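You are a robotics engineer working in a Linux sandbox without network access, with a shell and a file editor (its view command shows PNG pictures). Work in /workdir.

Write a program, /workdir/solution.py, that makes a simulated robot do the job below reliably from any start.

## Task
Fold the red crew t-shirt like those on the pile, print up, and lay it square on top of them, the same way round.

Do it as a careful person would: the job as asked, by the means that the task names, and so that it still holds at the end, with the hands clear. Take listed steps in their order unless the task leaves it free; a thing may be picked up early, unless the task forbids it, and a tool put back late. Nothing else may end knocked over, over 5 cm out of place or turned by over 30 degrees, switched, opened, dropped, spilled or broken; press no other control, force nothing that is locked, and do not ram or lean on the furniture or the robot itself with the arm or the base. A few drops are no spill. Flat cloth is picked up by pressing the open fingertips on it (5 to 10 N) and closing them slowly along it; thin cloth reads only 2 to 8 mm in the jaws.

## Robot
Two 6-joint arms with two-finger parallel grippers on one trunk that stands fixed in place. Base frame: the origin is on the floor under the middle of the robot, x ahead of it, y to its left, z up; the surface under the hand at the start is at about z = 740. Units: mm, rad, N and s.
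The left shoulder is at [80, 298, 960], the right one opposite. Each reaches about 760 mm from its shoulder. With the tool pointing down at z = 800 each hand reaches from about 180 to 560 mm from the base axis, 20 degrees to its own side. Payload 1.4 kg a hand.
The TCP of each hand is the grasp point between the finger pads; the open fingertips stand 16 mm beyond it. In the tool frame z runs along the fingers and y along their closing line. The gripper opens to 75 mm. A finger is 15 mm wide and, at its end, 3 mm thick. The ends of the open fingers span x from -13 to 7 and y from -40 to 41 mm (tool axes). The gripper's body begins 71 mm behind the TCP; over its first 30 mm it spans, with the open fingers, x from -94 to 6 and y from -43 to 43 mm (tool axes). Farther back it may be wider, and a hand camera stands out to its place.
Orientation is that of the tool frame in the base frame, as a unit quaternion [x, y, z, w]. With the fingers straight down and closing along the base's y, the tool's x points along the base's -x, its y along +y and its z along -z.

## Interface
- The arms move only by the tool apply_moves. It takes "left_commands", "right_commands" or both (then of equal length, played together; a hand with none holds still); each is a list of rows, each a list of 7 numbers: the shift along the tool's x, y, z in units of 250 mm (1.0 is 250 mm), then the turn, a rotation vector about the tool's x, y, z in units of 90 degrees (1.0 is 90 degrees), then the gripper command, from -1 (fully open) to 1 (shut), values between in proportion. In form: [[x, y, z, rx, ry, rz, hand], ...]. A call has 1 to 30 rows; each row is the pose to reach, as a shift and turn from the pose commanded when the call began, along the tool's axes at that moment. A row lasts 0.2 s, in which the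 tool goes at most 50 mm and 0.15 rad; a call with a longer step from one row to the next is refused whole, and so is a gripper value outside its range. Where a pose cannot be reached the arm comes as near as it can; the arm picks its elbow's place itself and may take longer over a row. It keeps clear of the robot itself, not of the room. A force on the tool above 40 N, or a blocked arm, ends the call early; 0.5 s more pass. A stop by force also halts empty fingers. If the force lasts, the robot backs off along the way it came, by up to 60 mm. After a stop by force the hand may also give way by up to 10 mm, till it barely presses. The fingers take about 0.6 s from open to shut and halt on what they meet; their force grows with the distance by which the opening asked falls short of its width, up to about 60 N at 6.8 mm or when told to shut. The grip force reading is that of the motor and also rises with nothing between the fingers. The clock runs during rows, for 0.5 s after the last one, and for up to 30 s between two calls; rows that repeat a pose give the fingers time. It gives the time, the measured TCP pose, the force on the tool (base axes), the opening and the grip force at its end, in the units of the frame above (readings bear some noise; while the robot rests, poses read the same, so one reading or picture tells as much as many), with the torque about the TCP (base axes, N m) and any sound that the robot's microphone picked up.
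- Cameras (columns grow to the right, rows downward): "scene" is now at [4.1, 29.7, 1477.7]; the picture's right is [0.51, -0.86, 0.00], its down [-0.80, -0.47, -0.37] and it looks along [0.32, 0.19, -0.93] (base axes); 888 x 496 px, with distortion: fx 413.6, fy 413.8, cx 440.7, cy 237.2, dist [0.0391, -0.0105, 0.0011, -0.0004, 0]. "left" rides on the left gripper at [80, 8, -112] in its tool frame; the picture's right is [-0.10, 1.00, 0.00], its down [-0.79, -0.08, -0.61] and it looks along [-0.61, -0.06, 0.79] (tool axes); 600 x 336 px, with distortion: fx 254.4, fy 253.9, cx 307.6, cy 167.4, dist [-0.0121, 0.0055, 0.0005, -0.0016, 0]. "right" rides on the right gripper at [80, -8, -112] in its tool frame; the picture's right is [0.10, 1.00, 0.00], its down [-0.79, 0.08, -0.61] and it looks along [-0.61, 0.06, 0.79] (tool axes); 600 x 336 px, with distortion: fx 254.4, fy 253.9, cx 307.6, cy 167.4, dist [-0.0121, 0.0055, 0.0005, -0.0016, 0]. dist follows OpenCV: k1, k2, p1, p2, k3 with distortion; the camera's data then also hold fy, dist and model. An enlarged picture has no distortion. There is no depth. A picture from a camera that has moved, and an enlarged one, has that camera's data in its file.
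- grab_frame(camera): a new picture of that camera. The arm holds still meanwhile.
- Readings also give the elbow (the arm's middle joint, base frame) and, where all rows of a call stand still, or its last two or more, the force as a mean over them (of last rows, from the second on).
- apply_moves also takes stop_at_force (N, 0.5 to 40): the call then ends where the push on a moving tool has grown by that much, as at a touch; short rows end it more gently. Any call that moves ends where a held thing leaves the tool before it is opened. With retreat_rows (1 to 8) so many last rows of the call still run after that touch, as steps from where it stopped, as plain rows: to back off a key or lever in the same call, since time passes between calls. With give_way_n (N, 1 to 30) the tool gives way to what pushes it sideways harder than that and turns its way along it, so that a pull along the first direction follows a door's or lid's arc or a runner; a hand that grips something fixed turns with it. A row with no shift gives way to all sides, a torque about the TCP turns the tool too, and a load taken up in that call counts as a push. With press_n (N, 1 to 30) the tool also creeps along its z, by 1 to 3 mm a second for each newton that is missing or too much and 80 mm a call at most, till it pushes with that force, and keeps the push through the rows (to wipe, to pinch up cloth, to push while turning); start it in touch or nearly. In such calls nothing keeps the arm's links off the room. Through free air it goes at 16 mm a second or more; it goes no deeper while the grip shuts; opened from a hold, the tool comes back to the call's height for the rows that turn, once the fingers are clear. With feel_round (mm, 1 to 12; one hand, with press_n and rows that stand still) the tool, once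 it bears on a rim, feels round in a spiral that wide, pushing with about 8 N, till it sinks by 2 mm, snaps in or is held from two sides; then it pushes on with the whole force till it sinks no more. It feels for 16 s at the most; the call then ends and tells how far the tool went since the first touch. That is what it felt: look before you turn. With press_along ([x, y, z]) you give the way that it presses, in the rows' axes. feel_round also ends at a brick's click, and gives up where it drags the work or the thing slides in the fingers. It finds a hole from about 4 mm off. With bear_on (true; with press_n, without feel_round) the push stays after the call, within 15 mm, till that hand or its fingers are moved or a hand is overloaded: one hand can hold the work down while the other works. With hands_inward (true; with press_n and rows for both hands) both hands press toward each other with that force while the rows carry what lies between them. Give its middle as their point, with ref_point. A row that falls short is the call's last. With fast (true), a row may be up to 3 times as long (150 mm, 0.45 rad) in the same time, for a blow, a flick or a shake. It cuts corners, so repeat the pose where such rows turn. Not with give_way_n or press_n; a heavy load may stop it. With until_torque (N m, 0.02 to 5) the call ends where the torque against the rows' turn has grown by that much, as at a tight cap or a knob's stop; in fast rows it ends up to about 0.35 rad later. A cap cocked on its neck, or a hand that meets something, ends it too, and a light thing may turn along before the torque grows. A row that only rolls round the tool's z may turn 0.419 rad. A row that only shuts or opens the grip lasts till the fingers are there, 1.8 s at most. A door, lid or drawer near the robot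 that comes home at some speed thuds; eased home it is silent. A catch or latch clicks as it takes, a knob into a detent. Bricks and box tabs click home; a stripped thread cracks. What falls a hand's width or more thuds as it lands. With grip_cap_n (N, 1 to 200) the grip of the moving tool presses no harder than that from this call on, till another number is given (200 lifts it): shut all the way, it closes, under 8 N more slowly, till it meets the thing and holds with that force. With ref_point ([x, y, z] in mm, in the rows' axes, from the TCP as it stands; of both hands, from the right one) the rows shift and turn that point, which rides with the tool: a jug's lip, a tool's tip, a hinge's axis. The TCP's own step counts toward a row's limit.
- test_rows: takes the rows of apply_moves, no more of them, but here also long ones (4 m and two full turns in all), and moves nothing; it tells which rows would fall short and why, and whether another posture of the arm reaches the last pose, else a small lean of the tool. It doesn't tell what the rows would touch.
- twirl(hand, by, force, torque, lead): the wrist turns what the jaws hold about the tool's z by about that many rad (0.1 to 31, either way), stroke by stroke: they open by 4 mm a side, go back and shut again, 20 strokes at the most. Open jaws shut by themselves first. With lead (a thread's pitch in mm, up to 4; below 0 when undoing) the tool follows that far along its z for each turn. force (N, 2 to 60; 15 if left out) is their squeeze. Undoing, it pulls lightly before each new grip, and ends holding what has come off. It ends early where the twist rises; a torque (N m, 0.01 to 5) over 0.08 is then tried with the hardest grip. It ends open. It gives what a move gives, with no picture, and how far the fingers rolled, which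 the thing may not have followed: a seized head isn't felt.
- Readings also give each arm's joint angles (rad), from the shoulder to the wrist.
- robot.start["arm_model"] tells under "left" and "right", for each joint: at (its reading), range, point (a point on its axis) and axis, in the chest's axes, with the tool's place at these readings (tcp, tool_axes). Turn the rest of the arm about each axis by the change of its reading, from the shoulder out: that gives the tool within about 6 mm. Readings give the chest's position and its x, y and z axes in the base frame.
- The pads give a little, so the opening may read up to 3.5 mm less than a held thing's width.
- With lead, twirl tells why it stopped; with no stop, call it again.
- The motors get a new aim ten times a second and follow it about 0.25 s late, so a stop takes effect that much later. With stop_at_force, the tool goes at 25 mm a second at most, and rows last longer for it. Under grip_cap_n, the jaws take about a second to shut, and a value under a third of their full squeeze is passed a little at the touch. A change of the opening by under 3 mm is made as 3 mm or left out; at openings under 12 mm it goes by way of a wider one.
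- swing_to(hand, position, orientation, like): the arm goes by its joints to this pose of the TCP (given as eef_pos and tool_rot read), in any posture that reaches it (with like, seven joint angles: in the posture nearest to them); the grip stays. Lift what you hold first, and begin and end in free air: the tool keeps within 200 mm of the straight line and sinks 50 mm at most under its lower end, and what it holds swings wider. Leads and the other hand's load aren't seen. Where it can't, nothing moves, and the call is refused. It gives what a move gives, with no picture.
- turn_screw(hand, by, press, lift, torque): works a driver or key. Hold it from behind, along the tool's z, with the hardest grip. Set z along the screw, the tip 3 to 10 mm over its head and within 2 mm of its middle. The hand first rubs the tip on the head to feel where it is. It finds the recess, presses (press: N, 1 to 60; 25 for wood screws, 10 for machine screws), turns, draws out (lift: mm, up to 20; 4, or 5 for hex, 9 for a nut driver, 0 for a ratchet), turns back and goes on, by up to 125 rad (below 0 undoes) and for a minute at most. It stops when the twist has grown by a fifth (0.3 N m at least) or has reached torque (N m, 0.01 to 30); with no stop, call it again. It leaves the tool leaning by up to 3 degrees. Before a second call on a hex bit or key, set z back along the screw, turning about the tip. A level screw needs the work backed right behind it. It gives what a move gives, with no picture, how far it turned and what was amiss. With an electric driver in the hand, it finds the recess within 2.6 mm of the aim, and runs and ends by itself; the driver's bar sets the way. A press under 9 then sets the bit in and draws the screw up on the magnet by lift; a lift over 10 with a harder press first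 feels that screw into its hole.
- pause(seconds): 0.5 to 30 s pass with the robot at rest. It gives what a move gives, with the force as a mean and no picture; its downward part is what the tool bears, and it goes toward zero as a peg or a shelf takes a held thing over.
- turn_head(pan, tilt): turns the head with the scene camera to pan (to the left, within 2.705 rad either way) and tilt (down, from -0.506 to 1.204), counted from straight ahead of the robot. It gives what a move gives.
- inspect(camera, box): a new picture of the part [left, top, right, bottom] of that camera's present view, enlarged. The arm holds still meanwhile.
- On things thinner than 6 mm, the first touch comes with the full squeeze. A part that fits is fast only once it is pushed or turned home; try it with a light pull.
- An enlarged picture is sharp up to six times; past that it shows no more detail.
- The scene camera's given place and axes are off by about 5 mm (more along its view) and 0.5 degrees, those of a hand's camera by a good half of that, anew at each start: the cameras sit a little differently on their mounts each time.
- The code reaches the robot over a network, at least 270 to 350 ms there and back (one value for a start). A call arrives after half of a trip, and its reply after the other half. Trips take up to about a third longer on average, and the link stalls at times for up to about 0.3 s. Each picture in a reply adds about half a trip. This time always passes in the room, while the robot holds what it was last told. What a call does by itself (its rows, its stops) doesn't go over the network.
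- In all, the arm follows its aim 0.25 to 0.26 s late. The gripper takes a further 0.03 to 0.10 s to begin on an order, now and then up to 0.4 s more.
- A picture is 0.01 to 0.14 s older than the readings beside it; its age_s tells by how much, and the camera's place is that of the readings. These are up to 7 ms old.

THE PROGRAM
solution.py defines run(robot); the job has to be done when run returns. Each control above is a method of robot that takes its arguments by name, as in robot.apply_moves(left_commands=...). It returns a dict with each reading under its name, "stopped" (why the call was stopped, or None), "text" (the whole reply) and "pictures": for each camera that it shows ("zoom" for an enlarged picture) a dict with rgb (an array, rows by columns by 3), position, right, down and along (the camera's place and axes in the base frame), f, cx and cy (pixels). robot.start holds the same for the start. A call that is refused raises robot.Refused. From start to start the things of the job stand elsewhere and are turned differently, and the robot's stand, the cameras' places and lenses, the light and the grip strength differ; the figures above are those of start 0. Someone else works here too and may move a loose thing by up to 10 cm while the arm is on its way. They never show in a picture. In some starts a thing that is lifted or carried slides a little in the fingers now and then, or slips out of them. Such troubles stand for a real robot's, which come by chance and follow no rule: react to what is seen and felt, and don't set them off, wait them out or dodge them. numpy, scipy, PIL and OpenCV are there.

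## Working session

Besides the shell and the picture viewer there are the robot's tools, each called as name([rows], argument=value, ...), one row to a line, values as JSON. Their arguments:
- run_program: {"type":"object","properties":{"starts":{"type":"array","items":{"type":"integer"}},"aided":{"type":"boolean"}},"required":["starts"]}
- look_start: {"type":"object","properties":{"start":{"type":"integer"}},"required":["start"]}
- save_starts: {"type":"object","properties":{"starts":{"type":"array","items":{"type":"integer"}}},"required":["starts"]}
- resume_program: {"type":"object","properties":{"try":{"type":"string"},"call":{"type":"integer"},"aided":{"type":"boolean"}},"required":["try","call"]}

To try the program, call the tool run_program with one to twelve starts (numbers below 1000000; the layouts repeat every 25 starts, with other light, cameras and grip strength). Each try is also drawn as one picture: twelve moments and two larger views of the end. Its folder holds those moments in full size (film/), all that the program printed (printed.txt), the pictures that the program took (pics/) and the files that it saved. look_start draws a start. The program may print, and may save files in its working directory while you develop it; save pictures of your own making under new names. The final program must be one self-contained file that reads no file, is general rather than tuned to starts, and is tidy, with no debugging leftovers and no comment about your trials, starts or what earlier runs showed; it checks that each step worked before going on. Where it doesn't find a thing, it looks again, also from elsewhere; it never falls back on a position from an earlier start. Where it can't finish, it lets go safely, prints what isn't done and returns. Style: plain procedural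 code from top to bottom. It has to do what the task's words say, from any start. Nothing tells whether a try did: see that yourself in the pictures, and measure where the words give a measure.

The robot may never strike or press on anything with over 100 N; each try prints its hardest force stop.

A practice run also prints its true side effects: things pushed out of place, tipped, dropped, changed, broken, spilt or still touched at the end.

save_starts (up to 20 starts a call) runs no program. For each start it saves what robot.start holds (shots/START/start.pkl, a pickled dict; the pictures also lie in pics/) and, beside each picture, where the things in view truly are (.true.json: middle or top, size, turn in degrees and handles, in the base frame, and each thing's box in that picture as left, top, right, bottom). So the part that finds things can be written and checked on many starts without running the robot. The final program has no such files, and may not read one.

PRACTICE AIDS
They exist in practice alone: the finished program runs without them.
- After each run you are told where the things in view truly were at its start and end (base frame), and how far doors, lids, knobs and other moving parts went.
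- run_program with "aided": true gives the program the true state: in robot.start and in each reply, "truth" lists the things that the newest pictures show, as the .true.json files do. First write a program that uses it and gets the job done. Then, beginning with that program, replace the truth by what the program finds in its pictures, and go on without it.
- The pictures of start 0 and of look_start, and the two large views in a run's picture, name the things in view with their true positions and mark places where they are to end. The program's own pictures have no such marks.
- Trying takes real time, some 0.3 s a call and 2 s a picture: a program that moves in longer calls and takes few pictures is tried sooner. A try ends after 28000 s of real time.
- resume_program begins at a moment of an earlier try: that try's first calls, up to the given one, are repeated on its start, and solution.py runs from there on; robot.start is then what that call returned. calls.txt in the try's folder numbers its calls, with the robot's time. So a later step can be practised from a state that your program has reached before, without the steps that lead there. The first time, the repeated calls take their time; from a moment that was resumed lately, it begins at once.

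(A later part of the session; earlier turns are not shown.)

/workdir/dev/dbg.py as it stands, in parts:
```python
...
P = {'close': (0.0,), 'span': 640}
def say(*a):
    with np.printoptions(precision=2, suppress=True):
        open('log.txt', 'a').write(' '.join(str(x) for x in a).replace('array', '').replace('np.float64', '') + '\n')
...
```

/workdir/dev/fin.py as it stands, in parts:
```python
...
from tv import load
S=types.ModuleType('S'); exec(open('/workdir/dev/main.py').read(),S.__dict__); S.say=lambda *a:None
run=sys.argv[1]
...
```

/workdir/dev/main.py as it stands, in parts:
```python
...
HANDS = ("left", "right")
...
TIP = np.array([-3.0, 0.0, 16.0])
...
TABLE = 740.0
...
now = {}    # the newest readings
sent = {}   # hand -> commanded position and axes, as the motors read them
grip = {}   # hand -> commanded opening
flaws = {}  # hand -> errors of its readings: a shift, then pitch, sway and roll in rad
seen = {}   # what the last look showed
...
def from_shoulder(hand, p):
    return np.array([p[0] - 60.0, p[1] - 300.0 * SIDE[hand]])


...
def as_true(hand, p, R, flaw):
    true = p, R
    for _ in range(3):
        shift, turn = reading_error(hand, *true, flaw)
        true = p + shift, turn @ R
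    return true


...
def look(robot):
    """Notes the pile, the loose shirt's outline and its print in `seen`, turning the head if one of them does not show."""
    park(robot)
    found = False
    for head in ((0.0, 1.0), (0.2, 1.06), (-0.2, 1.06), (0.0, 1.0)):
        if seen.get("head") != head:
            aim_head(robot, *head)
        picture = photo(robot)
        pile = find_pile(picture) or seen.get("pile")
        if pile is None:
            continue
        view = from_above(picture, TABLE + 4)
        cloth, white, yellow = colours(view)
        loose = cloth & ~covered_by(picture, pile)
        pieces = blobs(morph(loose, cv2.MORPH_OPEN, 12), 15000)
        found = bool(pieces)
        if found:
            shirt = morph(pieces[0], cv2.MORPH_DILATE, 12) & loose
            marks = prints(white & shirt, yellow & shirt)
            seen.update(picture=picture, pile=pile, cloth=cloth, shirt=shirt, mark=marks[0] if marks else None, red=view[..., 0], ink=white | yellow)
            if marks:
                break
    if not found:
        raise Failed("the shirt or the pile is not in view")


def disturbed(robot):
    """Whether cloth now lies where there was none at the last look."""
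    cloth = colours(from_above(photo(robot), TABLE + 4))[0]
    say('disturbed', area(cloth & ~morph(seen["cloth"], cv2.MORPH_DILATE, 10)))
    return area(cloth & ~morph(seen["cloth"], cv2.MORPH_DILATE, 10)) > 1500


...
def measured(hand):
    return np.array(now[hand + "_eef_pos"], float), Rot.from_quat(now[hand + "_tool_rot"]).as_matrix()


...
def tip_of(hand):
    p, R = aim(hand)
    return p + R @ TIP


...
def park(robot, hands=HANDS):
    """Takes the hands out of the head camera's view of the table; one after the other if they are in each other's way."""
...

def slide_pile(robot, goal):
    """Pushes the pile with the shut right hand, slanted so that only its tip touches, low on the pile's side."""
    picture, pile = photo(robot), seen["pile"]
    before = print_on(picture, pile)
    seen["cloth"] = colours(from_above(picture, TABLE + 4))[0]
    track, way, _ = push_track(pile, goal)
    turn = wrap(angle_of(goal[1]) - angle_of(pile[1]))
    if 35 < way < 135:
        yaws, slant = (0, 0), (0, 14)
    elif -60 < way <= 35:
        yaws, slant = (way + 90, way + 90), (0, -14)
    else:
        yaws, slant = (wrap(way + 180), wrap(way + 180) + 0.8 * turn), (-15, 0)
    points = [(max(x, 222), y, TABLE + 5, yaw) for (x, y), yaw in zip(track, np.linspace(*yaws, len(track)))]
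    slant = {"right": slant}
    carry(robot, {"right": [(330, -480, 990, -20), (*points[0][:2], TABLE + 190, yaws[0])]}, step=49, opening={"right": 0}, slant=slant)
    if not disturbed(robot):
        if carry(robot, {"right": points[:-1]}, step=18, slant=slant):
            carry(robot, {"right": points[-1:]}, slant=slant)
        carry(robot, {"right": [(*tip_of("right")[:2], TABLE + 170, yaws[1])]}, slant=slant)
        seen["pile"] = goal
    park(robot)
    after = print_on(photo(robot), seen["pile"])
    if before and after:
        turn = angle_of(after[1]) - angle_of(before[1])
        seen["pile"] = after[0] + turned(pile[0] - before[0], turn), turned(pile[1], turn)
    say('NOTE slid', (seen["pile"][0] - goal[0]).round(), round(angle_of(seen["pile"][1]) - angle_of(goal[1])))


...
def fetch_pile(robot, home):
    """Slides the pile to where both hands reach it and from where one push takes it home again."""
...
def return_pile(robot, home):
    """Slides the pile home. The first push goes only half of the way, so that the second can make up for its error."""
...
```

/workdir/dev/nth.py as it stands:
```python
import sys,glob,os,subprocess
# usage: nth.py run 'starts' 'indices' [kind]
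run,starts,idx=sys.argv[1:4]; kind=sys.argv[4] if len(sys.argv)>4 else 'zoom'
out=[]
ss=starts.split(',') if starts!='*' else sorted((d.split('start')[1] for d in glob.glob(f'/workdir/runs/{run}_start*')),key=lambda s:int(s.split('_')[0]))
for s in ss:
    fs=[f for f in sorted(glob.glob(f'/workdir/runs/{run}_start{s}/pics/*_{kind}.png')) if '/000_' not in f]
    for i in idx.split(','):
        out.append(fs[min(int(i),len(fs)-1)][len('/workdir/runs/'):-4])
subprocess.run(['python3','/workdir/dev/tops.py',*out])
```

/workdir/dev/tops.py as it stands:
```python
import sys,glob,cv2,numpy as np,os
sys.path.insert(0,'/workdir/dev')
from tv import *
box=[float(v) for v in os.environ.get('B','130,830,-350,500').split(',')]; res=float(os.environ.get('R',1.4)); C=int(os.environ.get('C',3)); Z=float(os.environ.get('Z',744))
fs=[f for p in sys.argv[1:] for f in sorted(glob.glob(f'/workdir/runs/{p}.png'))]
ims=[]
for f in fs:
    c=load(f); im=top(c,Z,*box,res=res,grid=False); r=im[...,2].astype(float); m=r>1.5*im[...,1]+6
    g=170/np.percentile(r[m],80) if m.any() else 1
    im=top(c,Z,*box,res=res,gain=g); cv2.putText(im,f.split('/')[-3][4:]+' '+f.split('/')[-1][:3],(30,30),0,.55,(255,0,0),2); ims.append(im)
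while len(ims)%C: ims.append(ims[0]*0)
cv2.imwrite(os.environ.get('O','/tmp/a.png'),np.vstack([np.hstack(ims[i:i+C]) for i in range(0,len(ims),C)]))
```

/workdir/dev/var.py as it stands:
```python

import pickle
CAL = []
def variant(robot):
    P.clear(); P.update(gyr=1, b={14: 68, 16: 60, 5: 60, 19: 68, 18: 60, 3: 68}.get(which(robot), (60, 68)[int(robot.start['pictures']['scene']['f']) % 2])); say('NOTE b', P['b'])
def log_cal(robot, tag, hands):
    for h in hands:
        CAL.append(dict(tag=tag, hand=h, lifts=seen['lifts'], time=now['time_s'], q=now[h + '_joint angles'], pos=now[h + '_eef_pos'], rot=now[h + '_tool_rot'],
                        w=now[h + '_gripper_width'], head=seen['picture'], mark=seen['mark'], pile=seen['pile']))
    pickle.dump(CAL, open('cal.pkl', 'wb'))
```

```bash
cd /workdir; for s in 18 14 3 8 7 19 26 42 37 5; do echo "== $s"; f=runs/022_start$s/log.txt; for k in air down push; do echo -n "$k: "; grep "^$k" $f | sed -E 's/.*read \[([^]]*)\] err \[([^]]*)\] F \[([^]]*)\].*/\1 | \2 | \3/' | awk '{printf "%s(e%s F%s,%s) ", $3, $7, $10,$11}'; echo; done; grep yaw $f | tail -2 | tr '\n' ' '; echo; done
```

```text
== 18
air: 811.(e5.8 F8.,0.) 805.(e-0.2 F-2.,0.) 811.(e6.1 F-5.,0.) 812.(e6.7 F-2.,-0.) 806.(e0.7 F-4.,-0.) 807.(e2.2 F-4.,-1.) 807.(e2.5 F-2.,-1.) 
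down: 750.(e5.5 F1.,1.) 744.(e3.9 F1.,0.) 743.(e8.4 F-6.,2.) 742.(e12.3 F4.,4.) 742.(e17. F7.,4.) 
push: 750.(e4.9 F7.,0.) 744.(e-0.9 F-2.,0.) 750.(e5.4 F2.,1.) 752.(e6.6 F0.,1.) 747.(e2.4 F-6.,1.) 

== 14
air: 807.(e2.1 F-1.,0.) 803.(e-1.7 F-5.,-1.) 805.(e-0.3 F-2.,-1.) 804.(e-1.3 F-1.,-1.) 804.(e-0.7 F-0.,0.) 803.(e-1.5 F-2.,-0.) 804.(e-0.5 F-2.,1.) 
down: 747.(e2.4 F3.,2.) 742.(e2.1 F4.,2.) 739.(e4.5 F-2.,1.) 739.(e8.8 F1.,5.) 738.(e13.3 F1.,6.) 
push: 748.(e3. F1.,1.) 744.(e-1. F-2.,-0.) 743.(e-2.3 F-2.,-1.) 744.(e-0.6 F-3.,0.) 746.(e1.1 F-3.,0.) 
   truth {centre: [422, -346, 769], yaw: -80}    truth {centre: [424, -334, 749], yaw: -82} 
== 3
air: 806.(e0.9 F-2.,1.) 801.(e-3.8 F-6.,0.) 802.(e-2.9 F-4.,-0.) 803.(e-2.1 F-3.,-0.) 805.(e0.5 F-1.,-0.) 807.(e1.6 F-1.,-1.) 806.(e1.5 F-0.,-1.) 
down: 746.(e0.8 F7.,0.) 746.(e5.7 F-2.,0.) 745.(e10.2 F4.,3.) 745.(e15.2 F-2.,7.) 745.(e19.9 F1.,7.) 
push: 748.(e2.9 F-0.,1.) 747.(e1.5 F-8.,2.) 745.(e0.1 F-5.,0.) 745.(e-0.3 F-4.,0.) 745.(e-0.4 F-4.,0.) 
   truth {centre: [434, -352, 769], yaw: -106}    truth {centre: [432, -354, 749], yaw: -106} 
== 8
air: 809.(e4. F4.,-1.) 808.(e3.3 F-1.,-0.) 804.(e-1.1 F-0.,-1.) 807.(e1.8 F-2.,0.) 804.(e-1.5 F-2.,-1.) 805.(e-0.3 F-2.,-1.) 806.(e0.9 F-1.,0.) 
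down: 752.(e7.2 F-7.,0.) 747.(e7.4 F1.,1.) 746.(e10.5 F-3.,3.) 745.(e15. F1.,3.) 744.(e19.3 F3.,7.) 
push: 751.(e5.8 F-4.,0.) 750.(e5.2 F-4.,-1.) 750.(e5.3 F-7.,0.) 751.(e5.7 F2.,0.) 750.(e4.9 F-6.,0.) 
   truth {centre: [478, -509, 769], yaw: -95}    truth {centre: [483, -512, 749], yaw: -98} 
== 7
air: 808.(e3.1 F2.,0.) 807.(e1.5 F7.,-1.) 808.(e2.7 F6.,-1.) 805.(e0.5 F-6.,-0.) 805.(e0.1 F-3.,-1.) 806.(e0.8 F-3.,-1.) 806.(e1.2 F-1.,-0.) 
down: 749.(e4. F0.,0.) 745.(e4.7 F3.,3.) 745.(e9.7 F1.,3.) 745.(e14.5 F2.,4.) 744.(e19.3 F1.,6.) 
push: 748.(e3. F4.,1.) 748.(e2.8 F-4.,0.) 750.(e4.8 F5.,2.) 749.(e3.5 F-4.,2.) 749.(e3.5 F-6.,-0.) 
   truth {centre: [470, -487, 769], yaw: -96}    truth {centre: [475, -489, 749], yaw: -98} 
== 19
air: 807.(e1.6 F-0.,2.) 806.(e1.3 F6.,-0.) 803.(e-2.5 F-6.,-1.) 806.(e0.5 F-4.,-0.) 805.(e0. F-2.,-0.) 807.(e2.4 F-1.,0.) 808.(e2.6 F-1.,-1.) 
down: 749.(e3.8 F-2.,0.) 745.(e5. F-5.,2.) 745.(e10.1 F-8.,3.) 744.(e14.2 F-1.,5.) 744.(e18.8 F1.,6.) 
push: 747.(e1.9 F-2.,1.) 746.(e0.8 F8.,1.) 745.(e-0.1 F-5.,1.) 744.(e-1.1 F-3.,2.) 745.(e0. F-2.,-1.) 
   truth {centre: [424, -359, 769], yaw: -106}    truth {centre: [422, -360, 749], yaw: -106} 
== 26
air: 807.(e2.1 F7.,-0.) 806.(e0.8 F-5.,-0.) 804.(e-1. F3.,-1.) 801.(e-4. F-5.,-0.) 801.(e-4.1 F-1.,0.) 804.(e-0.9 F-2.,-1.) 805.(e-0.2 F-1.,-1.) 
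down: 752.(e6.6 F-5.,0.) 747.(e7.3 F-1.,1.) 744.(e8.7 F-3.,1.) 743.(e13.2 F-0.,3.) 743.(e18.1 F-1.,5.) 
push: 748.(e3.3 F6.,1.) 745.(e0.4 F6.,1.) 748.(e2.7 F-7.,-0.) 749.(e3.6 F1.,3.) 748.(e3.1 F-5.,1.) 

== 42
air: 807.(e2.3 F6.,-1.) 808.(e2.5 F-5.,0.) 801.(e-4.1 F-5.,-0.) 802.(e-2.8 F-3.,0.) 800.(e-4.5 F-4.,-0.) 803.(e-1.8 F-2.,0.) 804.(e-1.3 F-1.,-2.) 
down: 747.(e2.4 F3.,1.) 746.(e6.3 F-1.,2.) 746.(e10.9 F2.,2.) 746.(e15.6 F1.,5.) 745.(e19.9 F7.,6.) 
push: 747.(e2.2 F3.,1.) 747.(e2.2 F-1.,-1.) 751.(e6. F-8.,2.) 750.(e5.1 F-7.,-0.) 749.(e3.9 F-4.,1.) 

== 37
air: 811.(e5.7 F6.,0.) 803.(e-2. F-4.,0.) 805.(e-0.2 F-6.,-0.) 806.(e0.9 F-2.,-0.) 806.(e0.9 F-2.,1.) 806.(e1.4 F-4.,-2.) 807.(e1.6 F-1.,0.) 
down: 750.(e5. F5.,1.) 747.(e6.7 F-2.,-0.) 741.(e6.2 F2.,1.) 741.(e11.2 F-1.,2.) 741.(e15.9 F1.,3.) 
push: 750.(e4.7 F2.,-0.) 743.(e-2.4 F-5.,-1.) 749.(e4.2 F-8.,1.) 748.(e3.3 F-3.,-0.) 749.(e3.9 F-4.,0.) 

== 5
air: 806.(e1.4 F3.,0.) 804.(e-0.5 F-5.,-1.) 803.(e-1.5 F-4.,-1.) 806.(e0.7 F-2.,0.) 806.(e1.2 F-2.,-0.) 806.(e0.6 F-1.,-0.) 806.(e1.2 F-2.,-1.) 
down: 749.(e4.4 F-3.,0.) 746.(e5.6 F2.,1.) 742.(e6.9 F1.,3.) 742.(e11.7 F-3.,3.) 741.(e16.2 F-0.,5.) 
push: 751.(e5.8 F-3.,-0.) 745.(e-0.1 F-5.,-0.) 744.(e-0.8 F-3.,-0.) 745.(e0.1 F-4.,0.) 747.(e1.6 F-4.,-2.) 
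   truth {centre: [424, -433, 769], yaw: -77}    truth {centre: [425, -424, 749], yaw: -80} 
```

```bash
cd /workdir && for r in 011 012 013 014 015 016 017 018; do d=$(ls -d runs/${r}_start* | head -1); echo "$r: $(ls -d runs/${r}_start* | sed 's/.*start//' | tr '\n' ' ')"; grep -nE "max\(x, 222\)|PUSH" $d/solution.py | cut -c1-200; done; grep -l "limit at 40" runs/*/log.txt; for f in $(grep -l "limit at 40" runs/01[3-8]*/log.txt); do echo $f; grep -B4 -A4 "limit at 40" $f | cut -c1-200; done
```

```text
011: 0 10 12 13 14 15 16 17 18 19 7 9 
595:    points = [(max(x, 222), y, TABLE + 4, yaw) for (x, y), yaw in zip(track, np.linspace(*yaws, len(track)))]
012: 1 10 11 14 19 2 3 4 5 6 8 9 
604:    points = [(max(x, 222), y, TABLE + 4, yaw) for (x, y), yaw in zip(track, np.linspace(*yaws, len(track)))]
013: 0 
604:    points = [(max(x, 222), y, TABLE + 4, yaw) for (x, y), yaw in zip(track, np.linspace(*yaws, len(track)))]
014: 0 
604:    points = [(max(x, 222), y, TABLE + 4, yaw) for (x, y), yaw in zip(track, np.linspace(*yaws, len(track)))]
015: 0 11 12 13 14 15 16 17 18 5 6 7 
605:    points = [(max(x, 222), y, TABLE - 1, yaw) for (x, y), yaw in zip(track, np.linspace(*yaws, len(track)))]
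016: 0 1 11 12 14 16 17 18 2 5 7 9 
609:    points = [(max(x, 222), y, TABLE + 5, yaw) for (x, y), yaw in zip(track, np.linspace(*yaws, len(track)))]
017: 0 1 11 12 14 16 17 18 2 5 7 9 
609:    points = [(max(x, 222), y, TABLE + 5, yaw) for (x, y), yaw in zip(track, np.linspace(*yaws, len(track)))]
018: 10 13 14 16 18 19 3 4 5 6 7 8 
687:    points = [(max(x, 222), y, TABLE + 5, yaw) for (x, y), yaw in zip(track, np.linspace(*yaws, len(track)))]
runs/007_start10/log.txt
runs/007_start14/log.txt
runs/008_start1/log.txt
runs/008_start18/log.txt
runs/008_start3/log.txt
runs/011_start0/log.txt
runs/012_start6/log.txt
runs/015_start18/log.txt
runs/015_start5/log.txt
runs/015_start7/log.txt
runs/017_start16/log.txt
runs/020_start18/log.txt
runs/015_start18/log.txt
   truth {centre: [507, -291, 792], corners: [[556, -503, 792], [723, -275, 794], [459, -97, 792], [312, -271, 798]], top_z: 816, own_corners: [[640, -327, 783], [524, -412, 795], [591, -308, 794], [5
   truth {centre: [519, -294, 769], yaw: -126}
   truth {centre: [514, -297, 749], yaw: -125}
disturbed 0.0
   EXTRA stopped in row 23 (right hand): the force on the tool passed its limit at 40 N (the readings are from after the stop); the commanded pose is now the measured one {}
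   truth {centre: [482, -387, 791], corners: [[603, -569, 785], [679, -295, 794], [368, -222, 791], [292, -439, 798]], top_z: 815, own_corners: [[620, -373, 782], [542, -493, 795], [566, -372, 794], [
NOTE slid [-15. 116.] -21
   truth {centre: [482, -387, 791], corners: [[603, -569, 785], [679, -295, 794], [368, -222, 791], [292, -439, 798]], top_z: 815, own_corners: [[620, -373, 782], [542, -493, 795], [566, -372, 794], [
   truth {centre: [482, -387, 791], corners: [[603, -569, 785], [679, -295, 794], [368, -222, 791], [292, -439, 798]], top_z: 815, own_corners: [[620, -373, 782], [542, -493, 795], [566, -372, 794], [
runs/015_start5/log.txt
   truth {centre: [424, 216, 747], corners: [[481, -73, 746], [552, 500, 746], [305, 485, 752], [233, 8, 745]], top_z: 767, own_corners: [[569, 425, 741], [492, -16, 742], [419, -37, 741], [532, 441, 
   truth {centre: [424, -433, 769], yaw: -77}
   truth {centre: [425, -424, 749], yaw: -80}
disturbed 0.0
   EXTRA stopped in row 13 (right hand): the force on the tool passed its limit at 40 N (the readings are from after the stop); the commanded pose is now the measured one {}
   truth {centre: [424, 216, 747], corners: [[481, -73, 746], [552, 500, 746], [305, 485, 752], [233, 8, 745]], top_z: 767, own_corners: [[569, 425, 741], [492, -16, 742], [419, -37, 741], [532, 441, 
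   truth {centre: [424, -433, 769], yaw: -77}
   truth {centre: [425, -424, 749], yaw: -80}
NOTE slid [ -75. -143.] 50
--
   truth {centre: [467, -227, 792], corners: [[550, -438, 787], [691, -237, 791], [413, -34, 799], [271, -240, 793]], top_z: 819, own_corners: [[566, -286, 783], [550, -303, 794], [562, -218, 787], [4
   truth {centre: [496, -259, 769], yaw: -126}
   truth {centre: [485, -259, 749], yaw: -124}
disturbed 0.0
   EXTRA stopped in row 28 (right hand): the force on the tool passed its limit at 40 N (the readings are from after the stop); the commanded pose is now the measured one {}
   truth {centre: [394, -405, 792], corners: [[247, -536, 792], [588, -521, 787], [578, -277, 791], [232, -287, 799]], top_z: 820, own_corners: [[508, -390, 783], [506, -413, 794], [463, -340, 787], [
   truth {centre: [438, -410, 769], yaw: -88}
   truth {centre: [437, -410, 749], yaw: -88}
NOTE slid [7. 7.] -10
runs/015_start7/log.txt
   truth {centre: [471, -258, 793], corners: [[559, -461, 792], [690, -234, 793], [405, -86, 790], [288, -291, 804]], top_z: 825, own_corners: [[568, -302, 783], [558, -323, 790], [560, -240, 788], [4
   truth {centre: [503, -281, 769], yaw: -120}
   truth {centre: [499, -284, 749], yaw: -121}
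disturbed 0.0
   EXTRA stopped in row 24 (right hand): the force on the tool passed its limit at 40 N (the readings are from after the stop); the commanded pose is now the measured one {}
   truth {centre: [434, -390, 793], corners: [[568, -564, 791], [640, -312, 793], [325, -240, 790], [264, -468, 805]], top_z: 825, own_corners: [[538, -408, 783], [534, -430, 790], [515, -350, 787], [
NOTE slid [-3. 77.] -10
   truth {centre: [434, -390, 793], corners: [[568, -564, 791], [640, -312, 793], [325, -240, 790], [264, -468, 805]], top_z: 825, own_corners: [[538, -408, 783], [534, -430, 790], [515, -350, 787], [
   truth {centre: [434, -390, 793], corners: [[568, -564, 791], [640, -312, 793], [325, -240, 790], [264, -468, 805]], top_z: 825, own_corners: [[538, -408, 783], [534, -430, 790], [515, -350, 787], [
runs/017_start16/log.txt
disturbed 0.0
[57s/703] touched | l (314,282,758) e(4,-5,6) F(1,-1,1) w43.6 g0 | r (332,-148,758) e(6,2,8) F(-3,-1,5) w43.6 g0
[61s/834] closed | l (313,281,756) e(11,-7,12) F(1,0,7) w2.9 g54 | r (333,-148,757) e(11,4,12) F(-0,0,7) w2.5 g46
[64s/906] raised | l (319,280,776) e(1,-6,2) F(-1,1,-2) w2.9 g54 | r (333,-146,773) e(-0,-1,-1) F(-3,-3,-0) w2.5 g46
   EXTRA stopped in row 3 (right hand): the force on the tool passed its limit at 40 N (the readings are from after the stop); the commanded pose is now the measured one {}
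[69s/1159] hanging | l (734,383,1134) e(-2,-4,-13) F(-2,-1,1) w2.5 g54 | r (664,-54,1143) e(-4,2,-5) F(4,2,3) w1.8 g43
   truth {centre: [719, 179, 975], corners: [[715, -105, 894], [831, 415, 924], [698, 403, 835], [627, -11, 827]], top_z: 1150, own_corners: [[710, 410, 834], [625, -7, 814], [673, -58, 902], [758, 42
[74s/1280] down | l (304,458,772) e(3,-1,2) F(2,-1,1) w2.5 g54 | r (233,26,775) e(1,5,5) F(1,1,1) w1.8 g43
[82s/1343] released | l (118,558,998) e(0,0,0) F(1,-3,-2) w30.6 g0 | r (118,-558,1002) e(0,0,0) F(0,2,-1) w29.9 g0
```

```bash
cd /workdir && cp dev/main.py dev/main20.py && python3 - <<'E'
s=open('dev/main.py').read()
a=s.index('    points = [(max(x, 222), y, TABLE + 5, yaw)'); b=s.index('    park(robot)\n    after = print_on')
s=s[:a]+'''    points = [(max(x, 222), y, yaw) for (x, y), yaw in zip(track, np.linspace(*yaws, len(track)))]
    slant, (x, y, yaw) = {"right": slant}, points[0]
    carry(robot, {"right": [(330, -480, 990, -20), (x, y, TABLE + 190, yaw)]}, step=49, opening={"right": 0}, slant=slant)
    if not disturbed(robot):
        skim(robot, points, slant)
        carry(robot, {"right": [(*tip_of("right")[:2], TABLE + 170, yaws[1])]}, slant=slant)
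        seen["pile"] = goal
'''+s[b:]
s=s.replace('''def slide_pile(robot, goal):''','''def skim(robot, points, slant):
    """Feels for the table with the right fingertip, then moves it through the points (x, y, yaw) just clear of it."""
    x, y, yaw = points[0]
    carry(robot, {"right": [(x, y, TABLE + 20, yaw)]}, step=30, slant=slant)
    carry(robot, {"right": [(x, y, TABLE - 10, yaw)]}, step=8, slant=slant)
    p, R = as_true("right", *measured("right"), flaws["right"])
    level = min((p + R @ TIP)[2], TABLE + 9)
    say('NOTE level', round((p + R @ TIP)[2], 1))
    # The farther the arm reaches, the more the push lifts the tip.
    way = [(x, y, level + np.interp(np.linalg.norm(from_shoulder("right", (x, y))), (430, 560), (3.5, 0.0)), yaw) for x, y, yaw in points]
    if carry(robot, {"right": [(x, y, level + 18, yaw), *way[:-1]]}, step=18, slant=slant):
        carry(robot, {"right": way[-1:]}, slant=slant)


def slide_pile(robot, goal):''')
open('dev/main.py','w').write(s)
E
cat > dev/p3.py <<'E'

carry0 = carry
def carry(robot, ways, step=40.0, **kw):
    if step != 18: return carry0(robot, ways, step, **kw)
    w = ways['right']; level = w[0][2] - 18; out = []
    for q in [w[:2]] + [[v] for v in w[2:]]:
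        ok = carry0(robot, {'right': q}, step, **kw)
        p, R = measured('right'); t = p + R @ TIP
        out.append(f"{t[2]-level:.1f}(r{np.linalg.norm(from_shoulder('right', t)):.0f} e{t[2]-q[-1][2]:.0f} F{now['right_force'][2]:.0f})")
        if not ok: break
    say('PUSH', kw['slant']['right'], round(level), *out)
    return ok
def run(robot):
    now.update(robot.start); seen.update(lifts=0, pleated=False); P['gyr'] = 1
    for hand in HANDS:
        sent[hand], grip[hand], flaws[hand] = measured(hand), 75.0, np.zeros(6)
    look(robot); home = seen['pile']; fetch_pile(robot, home); return_pile(robot, home)
E
cat dev/main.py dev/dbg.py dev/var.py dev/p3.py > solution.py
```

```text
(no output)
```

run_program(starts=[18,14,3,0,2,4,9,10,37,16,26,42], aided=true)

```text
start 18: the program ran to its end; ended at 90 s after 52 calls; force stops 0; side effects: none; picture: runs/023_start18/film.png
truly, at the start (base frame, mm): red crew t-shirt middle [436.0, 8.0, 757.0], its own corners (two of the hem, then the upper outer ends) [[201.0, 133.0, 742.0], [317.0, -226.0, 742.0], [556.0, -170.0, 766.0], [456.0, 190.0, 753.0]], the middle of its top edge [612.0, 26.0, 742.0], 45% lying open; folded crew t-shirt middle [506.0, -504.0, 769.0], turned -85.0 degrees; folded crew t-shirt middle [509.0, -495.0, 749.0], turned -87.0 degrees
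truly, at the end (base frame, mm): red crew t-shirt middle [417.0, -38.0, 755.0], its own corners (two of the hem, then the upper outer ends) [[200.0, 135.0, 742.0], [260.0, -224.0, 741.0], [508.0, -299.0, 756.0], [470.0, 154.0, 754.0]], the middle of its top edge [594.0, -46.0, 742.0], 47% lying open
truly, parts that move: top steel drawer unit drawer slides from 0 (shut) to 445 (open) mm: 0 at the start, 0 to 0 on the way, 0 at the end; second steel drawer unit drawer slides from 0 (shut) to 445 (open) mm: 0 at the start, 0 to 0 on the way, 0 at the end

start 14: the program ran to its end; ended at 87 s after 52 calls; force stops 0; side effects: crew pile was pushed out of place; picture: runs/023_start14/film.png
truly, at the start (base frame, mm): red crew t-shirt middle [471.0, 136.0, 757.0], its own corners (two of the hem, then the upper outer ends) [[247.0, 280.0, 742.0], [333.0, -87.0, 742.0], [576.0, -51.0, 766.0], [505.0, 316.0, 753.0]], the middle of its top edge [648.0, 140.0, 742.0], 45% lying open; folded crew t-shirt middle [422.0, -346.0, 769.0], turned -80.0 degrees; folded crew t-shirt middle [424.0, -334.0, 749.0], turned -82.0 degrees
truly, at the end (base frame, mm): red crew t-shirt middle [471.0, 138.0, 757.0], its own corners (two of the hem, then the upper outer ends) [[246.0, 280.0, 742.0], [355.0, -56.0, 742.0], [576.0, -51.0, 766.0], [505.0, 316.0, 753.0]], the middle of its top edge [648.0, 140.0, 742.0], 44% lying open; folded crew t-shirt middle [433.0, -363.0, 769.0], turned -78.0 degrees

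start 3: the program ran to its end; ended at 87 s after 52 calls; force stops 0; side effects: none; picture: runs/023_start3/film.png
truly, at the start (base frame, mm): red crew t-shirt middle [444.0, 7.0, 757.0], its own corners (two of the hem, then the upper outer ends) [[208.0, 130.0, 742.0], [327.0, -228.0, 742.0], [566.0, -170.0, 766.0], [463.0, 189.0, 753.0]], the middle of its top edge [620.0, 27.0, 742.0], 45% lying open; folded crew t-shirt middle [393.0, -484.0, 769.0], turned -72.0 degrees; folded crew t-shirt middle [393.0, -482.0, 749.0], turned -74.0 degrees
truly, at the end (base frame, mm): red crew t-shirt middle [417.0, -69.0, 755.0], its own corners (two of the hem, then the upper outer ends) [[216.0, 116.0, 742.0], [285.0, -180.0, 742.0], [474.0, -324.0, 759.0], [485.0, 110.0, 754.0]], the middle of its top edge [595.0, -99.0, 742.0], 46% lying open; folded crew t-shirt middle [409.0, -476.0, 769.0], turned -81.0 degrees; folded crew t-shirt middle [405.0, -477.0, 749.0], turned -81.0 degrees
truly, parts that move: top steel drawer unit drawer slides from 0 (shut) to 445 (open) mm: 0 at the start, 0 to 0 on the way, 0 at the end

start 0: the program ran to its end; ended at 88 s after 52 calls; force stops 0; side effects: none; picture: runs/023_start0/film.png
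truly, at the start (base frame, mm): red crew t-shirt middle [478.0, 155.0, 757.0], its own corners (two of the hem, then the upper outer ends) [[236.0, 265.0, 742.0], [375.0, -86.0, 742.0], [610.0, -15.0, 766.0], [487.0, 338.0, 753.0]], the middle of its top edge [653.0, 185.0, 742.0], 45% lying open; folded crew t-shirt middle [536.0, -340.0, 769.0], turned -80.0 degrees; folded crew t-shirt middle [538.0, -327.0, 749.0], turned -83.0 degrees
truly, at the end (base frame, mm): red crew t-shirt middle [452.0, 90.0, 755.0], its own corners (two of the hem, then the upper outer ends) [[236.0, 249.0, 742.0], [311.0, -133.0, 742.0], [571.0, -123.0, 756.0], [482.0, 284.0, 753.0]], the middle of its top edge [638.0, 105.0, 742.0], 47% lying open
truly, parts that move: top steel drawer unit drawer slides from 0 (shut) to 445 (open) mm: 0 at the start, 0 to 0 on the way, 0 at the end

start 2: the program ran to its end; ended at 86 s after 52 calls; force stops 0; side effects: none; picture: runs/023_start2/film.png
truly, at the start (base frame, mm): red crew t-shirt middle [415.0, 130.0, 757.0], its own corners (two of the hem, then the upper outer ends) [[194.0, 278.0, 742.0], [274.0, -91.0, 742.0], [517.0, -59.0, 766.0], [453.0, 309.0, 753.0]], the middle of its top edge [592.0, 131.0, 742.0], 45% lying open; folded crew t-shirt middle [433.0, -337.0, 769.0], turned -75.0 degrees; folded crew t-shirt middle [433.0, -330.0, 749.0], turned -78.0 degrees
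truly, at the end (base frame, mm): red crew t-shirt middle [377.0, 49.0, 755.0], its own corners (two of the hem, then the upper outer ends) [[195.0, 267.0, 742.0], [248.0, -126.0, 742.0], [417.0, -202.0, 759.0], [466.0, 229.0, 755.0]], the middle of its top edge [554.0, 9.0, 742.0], 46% lying open; folded crew t-shirt middle [440.0, -339.0, 769.0], turned -77.0 degrees; folded crew t-shirt middle [440.0, -343.0, 749.0], turned -76.0 degrees
truly, parts that move: top steel drawer unit drawer slides from 0 (shut) to 445 (open) mm: 0 at the start, 0 to 0 on the way, 0 at the end

start 4: the program ran to its end; ended at 85 s after 52 calls; force stops 0; side effects: none; picture: runs/023_start4/film.png
truly, at the start (base frame, mm): red crew t-shirt middle [418.0, 141.0, 757.0], its own corners (two of the hem, then the upper outer ends) [[192.0, 282.0, 742.0], [284.0, -84.0, 742.0], [526.0, -45.0, 766.0], [450.0, 321.0, 753.0]], the middle of its top edge [595.0, 148.0, 742.0], 45% lying open; folded crew t-shirt middle [452.0, -348.0, 769.0], turned -88.0 degrees; folded crew t-shirt middle [458.0, -343.0, 749.0], turned -91.0 degrees
truly, at the end (base frame, mm): red crew t-shirt middle [418.0, 141.0, 756.0], its own corners (two of the hem, then the upper outer ends) [[192.0, 282.0, 742.0], [288.0, -86.0, 742.0], [535.0, -52.0, 756.0], [450.0, 321.0, 753.0]], the middle of its top edge [595.0, 148.0, 742.0], 45% lying open
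truly, parts that move: top steel drawer unit drawer slides from 0 (shut) to 445 (open) mm: 0 at the start, 0 to 0 on the way, 0 at the end

start 9: the program ran to its end; ended at 59 s after 36 calls; force stops 0; side effects: none; picture: runs/023_start9/film.png
truly, at the start (base frame, mm): red crew t-shirt middle [513.0, 157.0, 757.0], its own corners (two of the hem, then the upper outer ends) [[292.0, 305.0, 742.0], [372.0, -64.0, 742.0], [615.0, -32.0, 766.0], [551.0, 336.0, 753.0]], the middle of its top edge [690.0, 158.0, 742.0], 45% lying open; folded crew t-shirt middle [513.0, -342.0, 769.0], turned -91.0 degrees; folded crew t-shirt middle [519.0, -341.0, 749.0], turned -94.0 degrees
truly, at the end (base frame, mm): red crew t-shirt middle [513.0, 157.0, 757.0], its own corners (two of the hem, then the upper outer ends) [[292.0, 305.0, 742.0], [375.0, -66.0, 742.0], [615.0, -33.0, 766.0], [551.0, 336.0, 753.0]], the middle of its top edge [690.0, 158.0, 742.0], 45% lying open

start 10: the program ran to its end; ended at 83 s after 52 calls; force stops 0; side effects: none; picture: runs/023_start10/film.png
truly, at the start (base frame, mm): red crew t-shirt middle [478.0, 133.0, 757.0], its own corners (two of the hem, then the upper outer ends) [[259.0, 284.0, 742.0], [334.0, -86.0, 742.0], [578.0, -58.0, 766.0], [518.0, 312.0, 753.0]], the middle of its top edge [655.0, 132.0, 742.0], 45% lying open; folded crew t-shirt middle [446.0, -322.0, 769.0], turned -82.0 degrees; folded crew t-shirt middle [448.0, -310.0, 749.0], turned -85.0 degrees
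truly, at the end (base frame, mm): red crew t-shirt middle [472.0, 125.0, 756.0], its own corners (two of the hem, then the upper outer ends) [[259.0, 284.0, 742.0], [315.0, -70.0, 741.0], [579.0, -86.0, 763.0], [519.0, 311.0, 754.0]], the middle of its top edge [652.0, 124.0, 742.0], 48% lying open

start 37: the program ran to its end; ended at 85 s after 52 calls; force stops 0; side effects: none; picture: runs/023_start37/film.png
truly, at the start (base frame, mm): red crew t-shirt middle [455.0, 108.0, 757.0], its own corners (two of the hem, then the upper outer ends) [[226.0, 244.0, 742.0], [326.0, -120.0, 742.0], [567.0, -75.0, 766.0], [483.0, 289.0, 753.0]], the middle of its top edge [632.0, 119.0, 742.0], 45% lying open; folded crew t-shirt middle [506.0, -410.0, 769.0], turned -96.0 degrees; folded crew t-shirt middle [510.0, -411.0, 749.0], turned -99.0 degrees
truly, at the end (base frame, mm): red crew t-shirt middle [455.0, 109.0, 756.0], its own corners (two of the hem, then the upper outer ends) [[226.0, 244.0, 742.0], [332.0, -121.0, 742.0], [569.0, -78.0, 765.0], [483.0, 289.0, 753.0]], the middle of its top edge [632.0, 119.0, 742.0], 45% lying open
truly, parts that move: top steel drawer unit drawer slides from 0 (shut) to 445 (open) mm: 0 at the start, 0 to 0 on the way, 0 at the end

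start 16: the program ran to its end; ended at 88 s after 52 calls; force stops 0; side effects: none; picture: runs/023_start16/film.png
truly, at the start (base frame, mm): red crew t-shirt middle [448.0, 99.0, 757.0], its own corners (two of the hem, then the upper outer ends) [[206.0, 208.0, 742.0], [346.0, -142.0, 742.0], [581.0, -70.0, 766.0], [456.0, 282.0, 753.0]], the middle of its top edge [623.0, 130.0, 742.0], 45% lying open; folded crew t-shirt middle [462.0, -394.0, 769.0], turned -82.0 degrees; folded crew t-shirt middle [465.0, -381.0, 749.0], turned -84.0 degrees
truly, at the end (base frame, mm): red crew t-shirt middle [418.0, 41.0, 754.0], its own corners (two of the hem, then the upper outer ends) [[204.0, 209.0, 742.0], [313.0, -146.0, 742.0], [509.0, -213.0, 760.0], [465.0, 235.0, 754.0]], the middle of its top edge [605.0, 43.0, 742.0], 48% lying open; folded crew t-shirt middle [475.0, -399.0, 769.0], turned -83.0 degrees; folded crew t-shirt middle [473.0, -396.0, 749.0], turned -83.0 degrees

start 26: the program ran to its end; ended at 86 s after 52 calls; force stops 0; side effects: none; picture: runs/023_start26/film.png
truly, at the start (base frame, mm): red crew t-shirt middle [481.0, 16.0, 757.0], its own corners (two of the hem, then the upper outer ends) [[251.0, 149.0, 742.0], [354.0, -213.0, 742.0], [595.0, -166.0, 766.0], [508.0, 197.0, 753.0]], the middle of its top edge [658.0, 28.0, 742.0], 45% lying open; folded crew t-shirt middle [527.0, -475.0, 769.0], turned -89.0 degrees; folded crew t-shirt middle [532.0, -471.0, 749.0], turned -92.0 degrees
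truly, at the end (base frame, mm): red crew t-shirt middle [454.0, -71.0, 755.0], its own corners (two of the hem, then the upper outer ends) [[262.0, 146.0, 742.0], [316.0, -205.0, 742.0], [513.0, -329.0, 763.0], [532.0, 105.0, 754.0]], the middle of its top edge [627.0, -108.0, 742.0], 46% lying open

start 42: the program ran to its end; ended at 85 s after 52 calls; force stops 0; side effects: none; picture: runs/023_start42/film.png
truly, at the start (base frame, mm): red crew t-shirt middle [437.0, 10.0, 757.0], its own corners (two of the hem, then the upper outer ends) [[220.0, 164.0, 742.0], [289.0, -207.0, 742.0], [534.0, -182.0, 766.0], [479.0, 188.0, 753.0]], the middle of its top edge [614.0, 6.0, 742.0], 45% lying open
truly, at the end (base frame, mm): red crew t-shirt middle [428.0, -10.0, 755.0], its own corners (two of the hem, then the upper outer ends) [[219.0, 164.0, 742.0], [316.0, -206.0, 742.0], [482.0, -319.0, 760.0], [487.0, 186.0, 755.0]], the middle of its top edge [593.0, -25.0, 742.0], 46% lying open
truly, parts that move: top steel drawer unit drawer slides from 0 (shut) to 445 (open) mm: 0 at the start, 0 to 0 on the way, 0 at the end
```

```bash
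cd /workdir; for s in 18 14 3 0 2 4 9 10 37 16 26 42; do echo "== $s"; f=runs/023_start$s/log.txt; grep -E "PUSH|slid|EXTRA" $f | cut -c1-220; grep yaw $f | tail -2 | tr '\n' ' '; echo; done
```

```text
== 18
PUSH (0, 14) 743 5.1(r595 e5 F1) 2.8(r578 e3 F-1) 9.5(r523 e8 F0) 9.6(r471 e7 F0) 6.0(r424 e3 F-1) 7.2(r387 e4 F0) 8.2(r362 e5 F0)
NOTE slid [ 13. -13.] 2
PUSH (-15, 0) 746 6.2(r509 e5 F-0) 4.8(r490 e3 F0) 7.5(r460 e5 F0) 7.2(r430 e4 F0) 5.2(r408 e2 F-1) 4.4(r384 e1 F1) 4.9(r365 e1 F-0)
NOTE slid [6. 4.] 2
PUSH (-15, 0) 749 5.8(r440 e3 F2) 5.4(r435 e2 F2) 6.0(r425 e3 F-0) 6.5(r416 e3 F0) 7.7(r412 e4 F1) 8.3(r411 e5 F2) 8.8(r409 e5 F-2)
NOTE slid [ 9. -1.] 1
   truth {centre: [507, -385, 769], yaw: -97}    truth {centre: [513, -395, 749], yaw: -98} 
== 14
PUSH (0, 14) 738 5.1(r359 e2 F0) 2.2(r341 e-1 F-2) 1.8(r301 e-2 F-1) 2.3(r274 e-1 F0) 3.6(r252 e0 F1) 4.4(r239 e1 F1) 5.4(r234 e2 F2)
NOTE slid [-14.  15.] -2
PUSH (-15, 0) 741 5.9(r479 e4 F0) 3.9(r459 e1 F0) 5.2(r426 e2 F1) 8.8(r405 e5 F2) 12.0(r383 e9 F3) 11.9(r349 e8 F2) 12.0(r329 e8 F4)
NOTE slid [ -1. -19.] 2
PUSH (-15, 0) 749 7.4(r402 e4 F0) 8.1(r394 e5 F0) 8.0(r373 e5 F0) 8.3(r363 e5 F1) 9.1(r352 e6 F0) 9.4(r341 e6 F1) 9.6(r331 e6 F2)
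NOTE slid [ 12. -17.] 2
   truth {centre: [435, -295, 769], yaw: -92}    truth {centre: [433, -363, 769], yaw: -78} 
== 3
PUSH (0, 14) 745 1.1(r472 e-1 F-0) 1.5(r451 e-1 F-0) 1.9(r383 e-2 F-2) 2.9(r326 e-1 F-3) 3.1(r281 e-0 F-1) 3.7(r257 e0 F0) 4.7(r259 e1 F0)
NOTE slid [-21.  11.] 1
PUSH (-15, 0) 745 2.0(r513 e1 F1) 7.2(r498 e5 F1) 4.1(r457 e1 F0) 2.5(r421 e-1 F-1) 2.5(r387 e-1 F-0) 2.8(r355 e-1 F0) 1.7(r320 e-2 F-0)
NOTE slid [13. -2.] 0
PUSH (-15, 0) 744 6.9(r437 e4 F-0) 3.1(r430 e-0 F0) 2.5(r409 e-1 F-0) 1.2(r391 e-2 F1) 1.3(r375 e-2 F0) 1.3(r358 e-2 F-1) 1.3(r349 e-2 F0)
NOTE slid [13.  4.] -3
   truth {centre: [409, -476, 769], yaw: -81}    truth {centre: [405, -477, 749], yaw: -81} 
== 0
PUSH (0, 14) 739 4.8(r463 e2 F-0) 1.9(r444 e-1 F-0) 3.0(r407 e-0 F-1) 2.7(r379 e-1 F-1) 2.7(r354 e-1 F-1) 3.2(r337 e-0 F0) 4.6(r329 e1 F2)
NOTE slid [-3.  5.] 1
PUSH (-15, 0) 749 5.3(r524 e4 F-2) 9.6(r504 e8 F-0) 7.2(r472 e5 F0) 11.5(r451 e8 F0) 9.2(r425 e6 F1) 8.8(r402 e5 F1) 7.4(r380 e4 F0)
NOTE slid [ 2. -4.] 1
PUSH (-15, 0) 749 6.8(r485 e5 F0) 8.6(r478 e6 F1) 10.4(r466 e8 F0) 12.3(r458 e9 F1) 13.0(r448 e10 F2) 13.6(r440 e10 F2) 14.5(r433 e11 F2)
NOTE slid [ 7. -5.] -1
   truth {centre: [542, -288, 769], yaw: -92}    truth {centre: [545, -292, 749], yaw: -93} 
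== 2
PUSH (0, 14) 740 5.5(r376 e2 F2) 2.2(r354 e-1 F-1) 1.7(r314 e-2 F-1) 2.0(r278 e-1 F-2) 3.5(r252 e0 F1) 4.1(r235 e1 F1) 4.5(r228 e1 F2)
NOTE slid [-9.  8.] 2
PUSH (-15, 0) 744 5.6(r466 e3 F0) 5.1(r446 e2 F0) 1.5(r416 e-2 F-1) 1.8(r392 e-2 F-1) 1.2(r369 e-2 F-1) 2.0(r345 e-1 F-3) 1.6(r323 e-2 F-1)
NOTE slid [ 2. -5.] 0
PUSH (-15, 0) 748 5.1(r417 e2 F0) 2.8(r409 e-1 F2) 3.3(r395 e-0 F-1) 3.6(r381 e0 F-0) 2.8(r369 e-1 F-1) 3.0(r356 e-1 F1) 3.3(r344 e-0 F-1)
NOTE slid [ 7. -1.] -1
   truth {centre: [440, -339, 769], yaw: -77}    truth {centre: [440, -343, 749], yaw: -76} 
== 4
PUSH (0, 14) 742 5.5(r360 e2 F1) 1.0(r341 e-3 F-1) 2.5(r315 e-1 F1) 2.3(r294 e-1 F-0) 3.3(r277 e-0 F0) 4.0(r269 e0 F-0) 4.7(r266 e1 F1)
NOTE slid [-4.  5.] 0
PUSH (-15, 0) 740 3.5(r510 e2 F1) 0.1(r492 e-2 F1) 5.9(r467 e3 F-0) 3.1(r448 e-0 F0) 2.3(r432 e-1 F-0) 2.2(r412 e-1 F1) 1.8(r393 e-2 F0)
NOTE slid [ 6. -2.] -3
PUSH (-15, 0) 740 8.2(r483 e6 F1) 4.3(r468 e2 F-3) 5.9(r449 e3 F-3) 6.1(r434 e3 F1) 5.1(r418 e2 F-2) 4.6(r404 e1 F-1) 5.8(r390 e2 F-0)
NOTE slid [19.  5.] -5
   truth {centre: [482, -295, 769], yaw: -102}    truth {centre: [481, -298, 749], yaw: -103} 
== 9
PUSH (0, 14) 741 5.3(r413 e2 F0) 2.5(r400 e-1 F-1) 2.9(r373 e-1 F0) 3.6(r352 e0 F-0) 4.5(r334 e1 F1) 4.7(r321 e1 F2) 5.2(r314 e2 F0)
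NOTE slid [ 1. 11.] 2
PUSH (-15, 0) 743 2.4(r539 e2 F-0) 1.1(r520 e-0 F-1) 3.0(r485 e1 F-1) 3.9(r453 e1 F-0) 0.7(r424 e-3 F-1) 0.3(r399 e-3 F-0) 0.0(r374 e-3 F-1)
NOTE slid [ 4. -6.] 1
   truth {centre: [538, -255, 769], yaw: -122}    truth {centre: [533, -255, 749], yaw: -120} 
== 10
PUSH (0, 14) 741 6.6(r363 e3 F0) 3.6(r345 e0 F-1) 3.2(r312 e-0 F0) 3.1(r287 e-0 F-0) 3.8(r264 e0 F-2) 4.5(r249 e1 F0) 4.6(r241 e1 F1)
NOTE slid [-4.  7.] 1
PUSH (-15, 0) 744 13.7(r466 e11 F0) 12.2(r444 e9 F1) 7.8(r415 e4 F0) 8.4(r394 e5 F0) 7.3(r375 e4 F1) 9.1(r353 e6 F2) 11.7(r338 e8 F-1)
NOTE slid [ 3. -4.] -1
PUSH (-15, 0) 742 3.6(r427 e0 F1) 1.6(r416 e-2 F0) 0.8(r397 e-3 F-1) -0.5(r382 e-4 F-1) -0.2(r371 e-4 F-1) -0.5(r360 e-4 F-0) 0.7(r349 e-3 F-1)
NOTE slid [ 8. -8.] 0
   truth {centre: [458, -274, 769], yaw: -95}    truth {centre: [461, -280, 749], yaw: -96} 
== 37
PUSH (0, 14) 741 5.4(r497 e4 F1) 1.4(r484 e-1 F-1) 6.3(r451 e3 F2) 6.9(r424 e3 F-1) 6.3(r396 e3 F1) 7.5(r375 e4 F1) 7.7(r359 e4 F1)
NOTE slid [ 8. -6.] 4
PUSH (-15, 0) 744 3.2(r507 e2 F1) 3.5(r489 e2 F-0) 6.8(r466 e4 F0) 2.9(r447 e-0 F-2) 2.1(r427 e-1 F-2) 2.1(r411 e-1 F0) 2.1(r393 e-1 F-0)
NOTE slid [-0.  2.] 2
PUSH (-15, 0) 744 3.7(r461 e1 F0) 1.7(r449 e-1 F-0) 1.7(r439 e-2 F-1) 1.9(r431 e-2 F-1) 1.2(r424 e-2 F-1) 1.3(r417 e-2 F-2) 0.6(r411 e-3 F-2)
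NOTE slid [4. 3.] 2
   truth {centre: [511, -337, 769], yaw: -104}    truth {centre: [513, -339, 749], yaw: -105} 
== 16
PUSH (0, 14) 739 6.1(r423 e3 F1) 4.5(r404 e1 F-1) 5.8(r358 e2 F-3) 6.2(r322 e3 F-2) 6.9(r292 e3 F1) 7.7(r272 e4 F-0) 8.2(r267 e5 F0)
NOTE slid [-7. 17.] 2
PUSH (-15, 0) 743 3.5(r501 e2 F1) 2.2(r481 e-0 F-0) 4.4(r446 e1 F-0) 2.6(r416 e-1 F0) 2.5(r391 e-1 F0) 3.3(r366 e-0 F-1) 2.6(r341 e-1 F-1)
NOTE slid [ 1. -9.] 1
PUSH (-15, 0) 742 10.1(r424 e7 F1) 5.0(r413 e1 F0) 5.7(r397 e2 F-1) 6.7(r384 e3 F-1) 4.1(r369 e1 F-1) 4.6(r357 e1 F1) 3.6(r346 e0 F-0)
NOTE slid [12. -5.] -1
   truth {centre: [475, -399, 769], yaw: -83}    truth {centre: [473, -396, 749], yaw: -83} 
== 26
PUSH (0, 14) 742 2.3(r579 e2 F0) 1.7(r567 e2 F-0) 5.6(r519 e4 F-1) 7.3(r475 e5 F1) 6.1(r435 e3 F0) 6.1(r404 e3 F0) 6.3(r383 e3 F2)
NOTE slid [ 7. -9.] 6
PUSH (-15, 0) 743 7.5(r536 e7 F-1) 9.2(r517 e8 F0) 8.1(r488 e6 F-1) 7.4(r465 e5 F-1) 5.8(r440 e2 F0) 5.8(r421 e2 F-0) 4.7(r402 e1 F-1)
NOTE slid [2. 4.] 0
PUSH (-15, 0) 749 11.7(r472 e9 F2) 5.4(r461 e3 F0) 6.3(r452 e3 F0) 6.6(r442 e3 F0) 6.8(r434 e3 F-0) 6.2(r428 e3 F-0) 5.1(r424 e2 F0)
NOTE slid [2. 3.] -2
   truth {centre: [529, -371, 769], yaw: -102}    truth {centre: [533, -379, 749], yaw: -102} 
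== 42
PUSH (0, 14) 746 0.6(r592 e1 F4) 0.5(r582 e1 F2) 6.2(r537 e5 F-1) 5.4(r492 e3 F1) 6.2(r452 e3 F1) 5.3(r420 e2 F0) 5.3(r399 e2 F2)
NOTE slid [ 4. -2.] 9
PUSH (-15, 0) 749 4.9(r529 e4 F2) 9.4(r513 e8 F-0) 8.7(r487 e6 F1) 6.0(r467 e3 F2) 7.2(r449 e4 F1) 6.6(r431 e3 F1) 6.2(r417 e3 F1)
NOTE slid [0. 1.] 1
PUSH (-15, 0) 746 7.1(r468 e5 F-0) 5.8(r460 e3 F-0) 5.8(r452 e3 F0) 5.3(r446 e2 F1) 4.6(r440 e1 F0) 3.9(r437 e1 F1) 3.8(r437 e0 F-1)
NOTE slid [-3.  5.] -1
   truth {centre: [529, -368, 769], yaw: -99}    truth {centre: [535, -375, 749], yaw: -101} 
```

```bash
cd /workdir && grep -vE "own_corners" runs/023_start14/log.txt | cut -c1-200; ls runs/023_start14/pics | grep zoom.png; B=200,800,-600,80 R=1.5 C=3 Z=765 python3 dev/nth.py 023 14 0,3,6,7,9,5
```

```text
camera [ 160.   415.5  890.   160.  -403.5  890. ] [-0.12 -0.44  0.49 -0.66  0.05 -0.15] 0.461332012139392
   truth {centre: [422, -346, 769], yaw: -80}
   truth {centre: [424, -334, 749], yaw: -82}
pile (([ 422.13, -345.16]), 10.130365067059897) 11.043260131195563
   truth {centre: [422, -346, 769], yaw: -80}
   truth {centre: [424, -334, 749], yaw: -82}
   truth {centre: [422, -346, 769], yaw: -80}
   truth {centre: [424, -334, 749], yaw: -82}
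disturbed 0.0
NOTE level 738.4
PUSH (0, 14) 738 5.1(r359 e2 F0) 2.2(r341 e-1 F-2) 1.8(r301 e-2 F-1) 2.3(r274 e-1 F0) 3.6(r252 e0 F1) 4.4(r239 e1 F1) 5.4(r234 e2 F2)
NOTE slid [-14.  15.] -2
   truth {centre: [463, -221, 769], yaw: -119}
   truth {centre: [456, -221, 749], yaw: -117}
disturbed 0.0
NOTE level 740.5
PUSH (-15, 0) 741 5.9(r479 e4 F0) 3.9(r459 e1 F0) 5.2(r426 e2 F1) 8.8(r405 e5 F2) 12.0(r383 e9 F3) 11.9(r349 e8 F2) 12.0(r329 e8 F4)
   truth {centre: [435, -295, 769], yaw: -92}
NOTE slid [ -1. -19.] 2
   truth {centre: [435, -295, 769], yaw: -92}
   truth {centre: [445, -261, 749], yaw: -106}
   truth {centre: [435, -295, 769], yaw: -92}
disturbed 0.0
NOTE level 753.1
PUSH (-15, 0) 749 7.4(r402 e4 F0) 8.1(r394 e5 F0) 8.0(r373 e5 F0) 8.3(r363 e5 F1) 9.1(r352 e6 F0) 9.4(r341 e6 F1) 9.6(r331 e6 F2)
   truth {centre: [433, -363, 769], yaw: -78}
NOTE slid [ 12. -17.] 2
005_zoom.png
006_zoom.png
008_zoom.png
025_zoom.png
026_zoom.png
029_zoom.png
046_zoom.png
047_zoom.png
050_zoom.png
067_zoom.png
```

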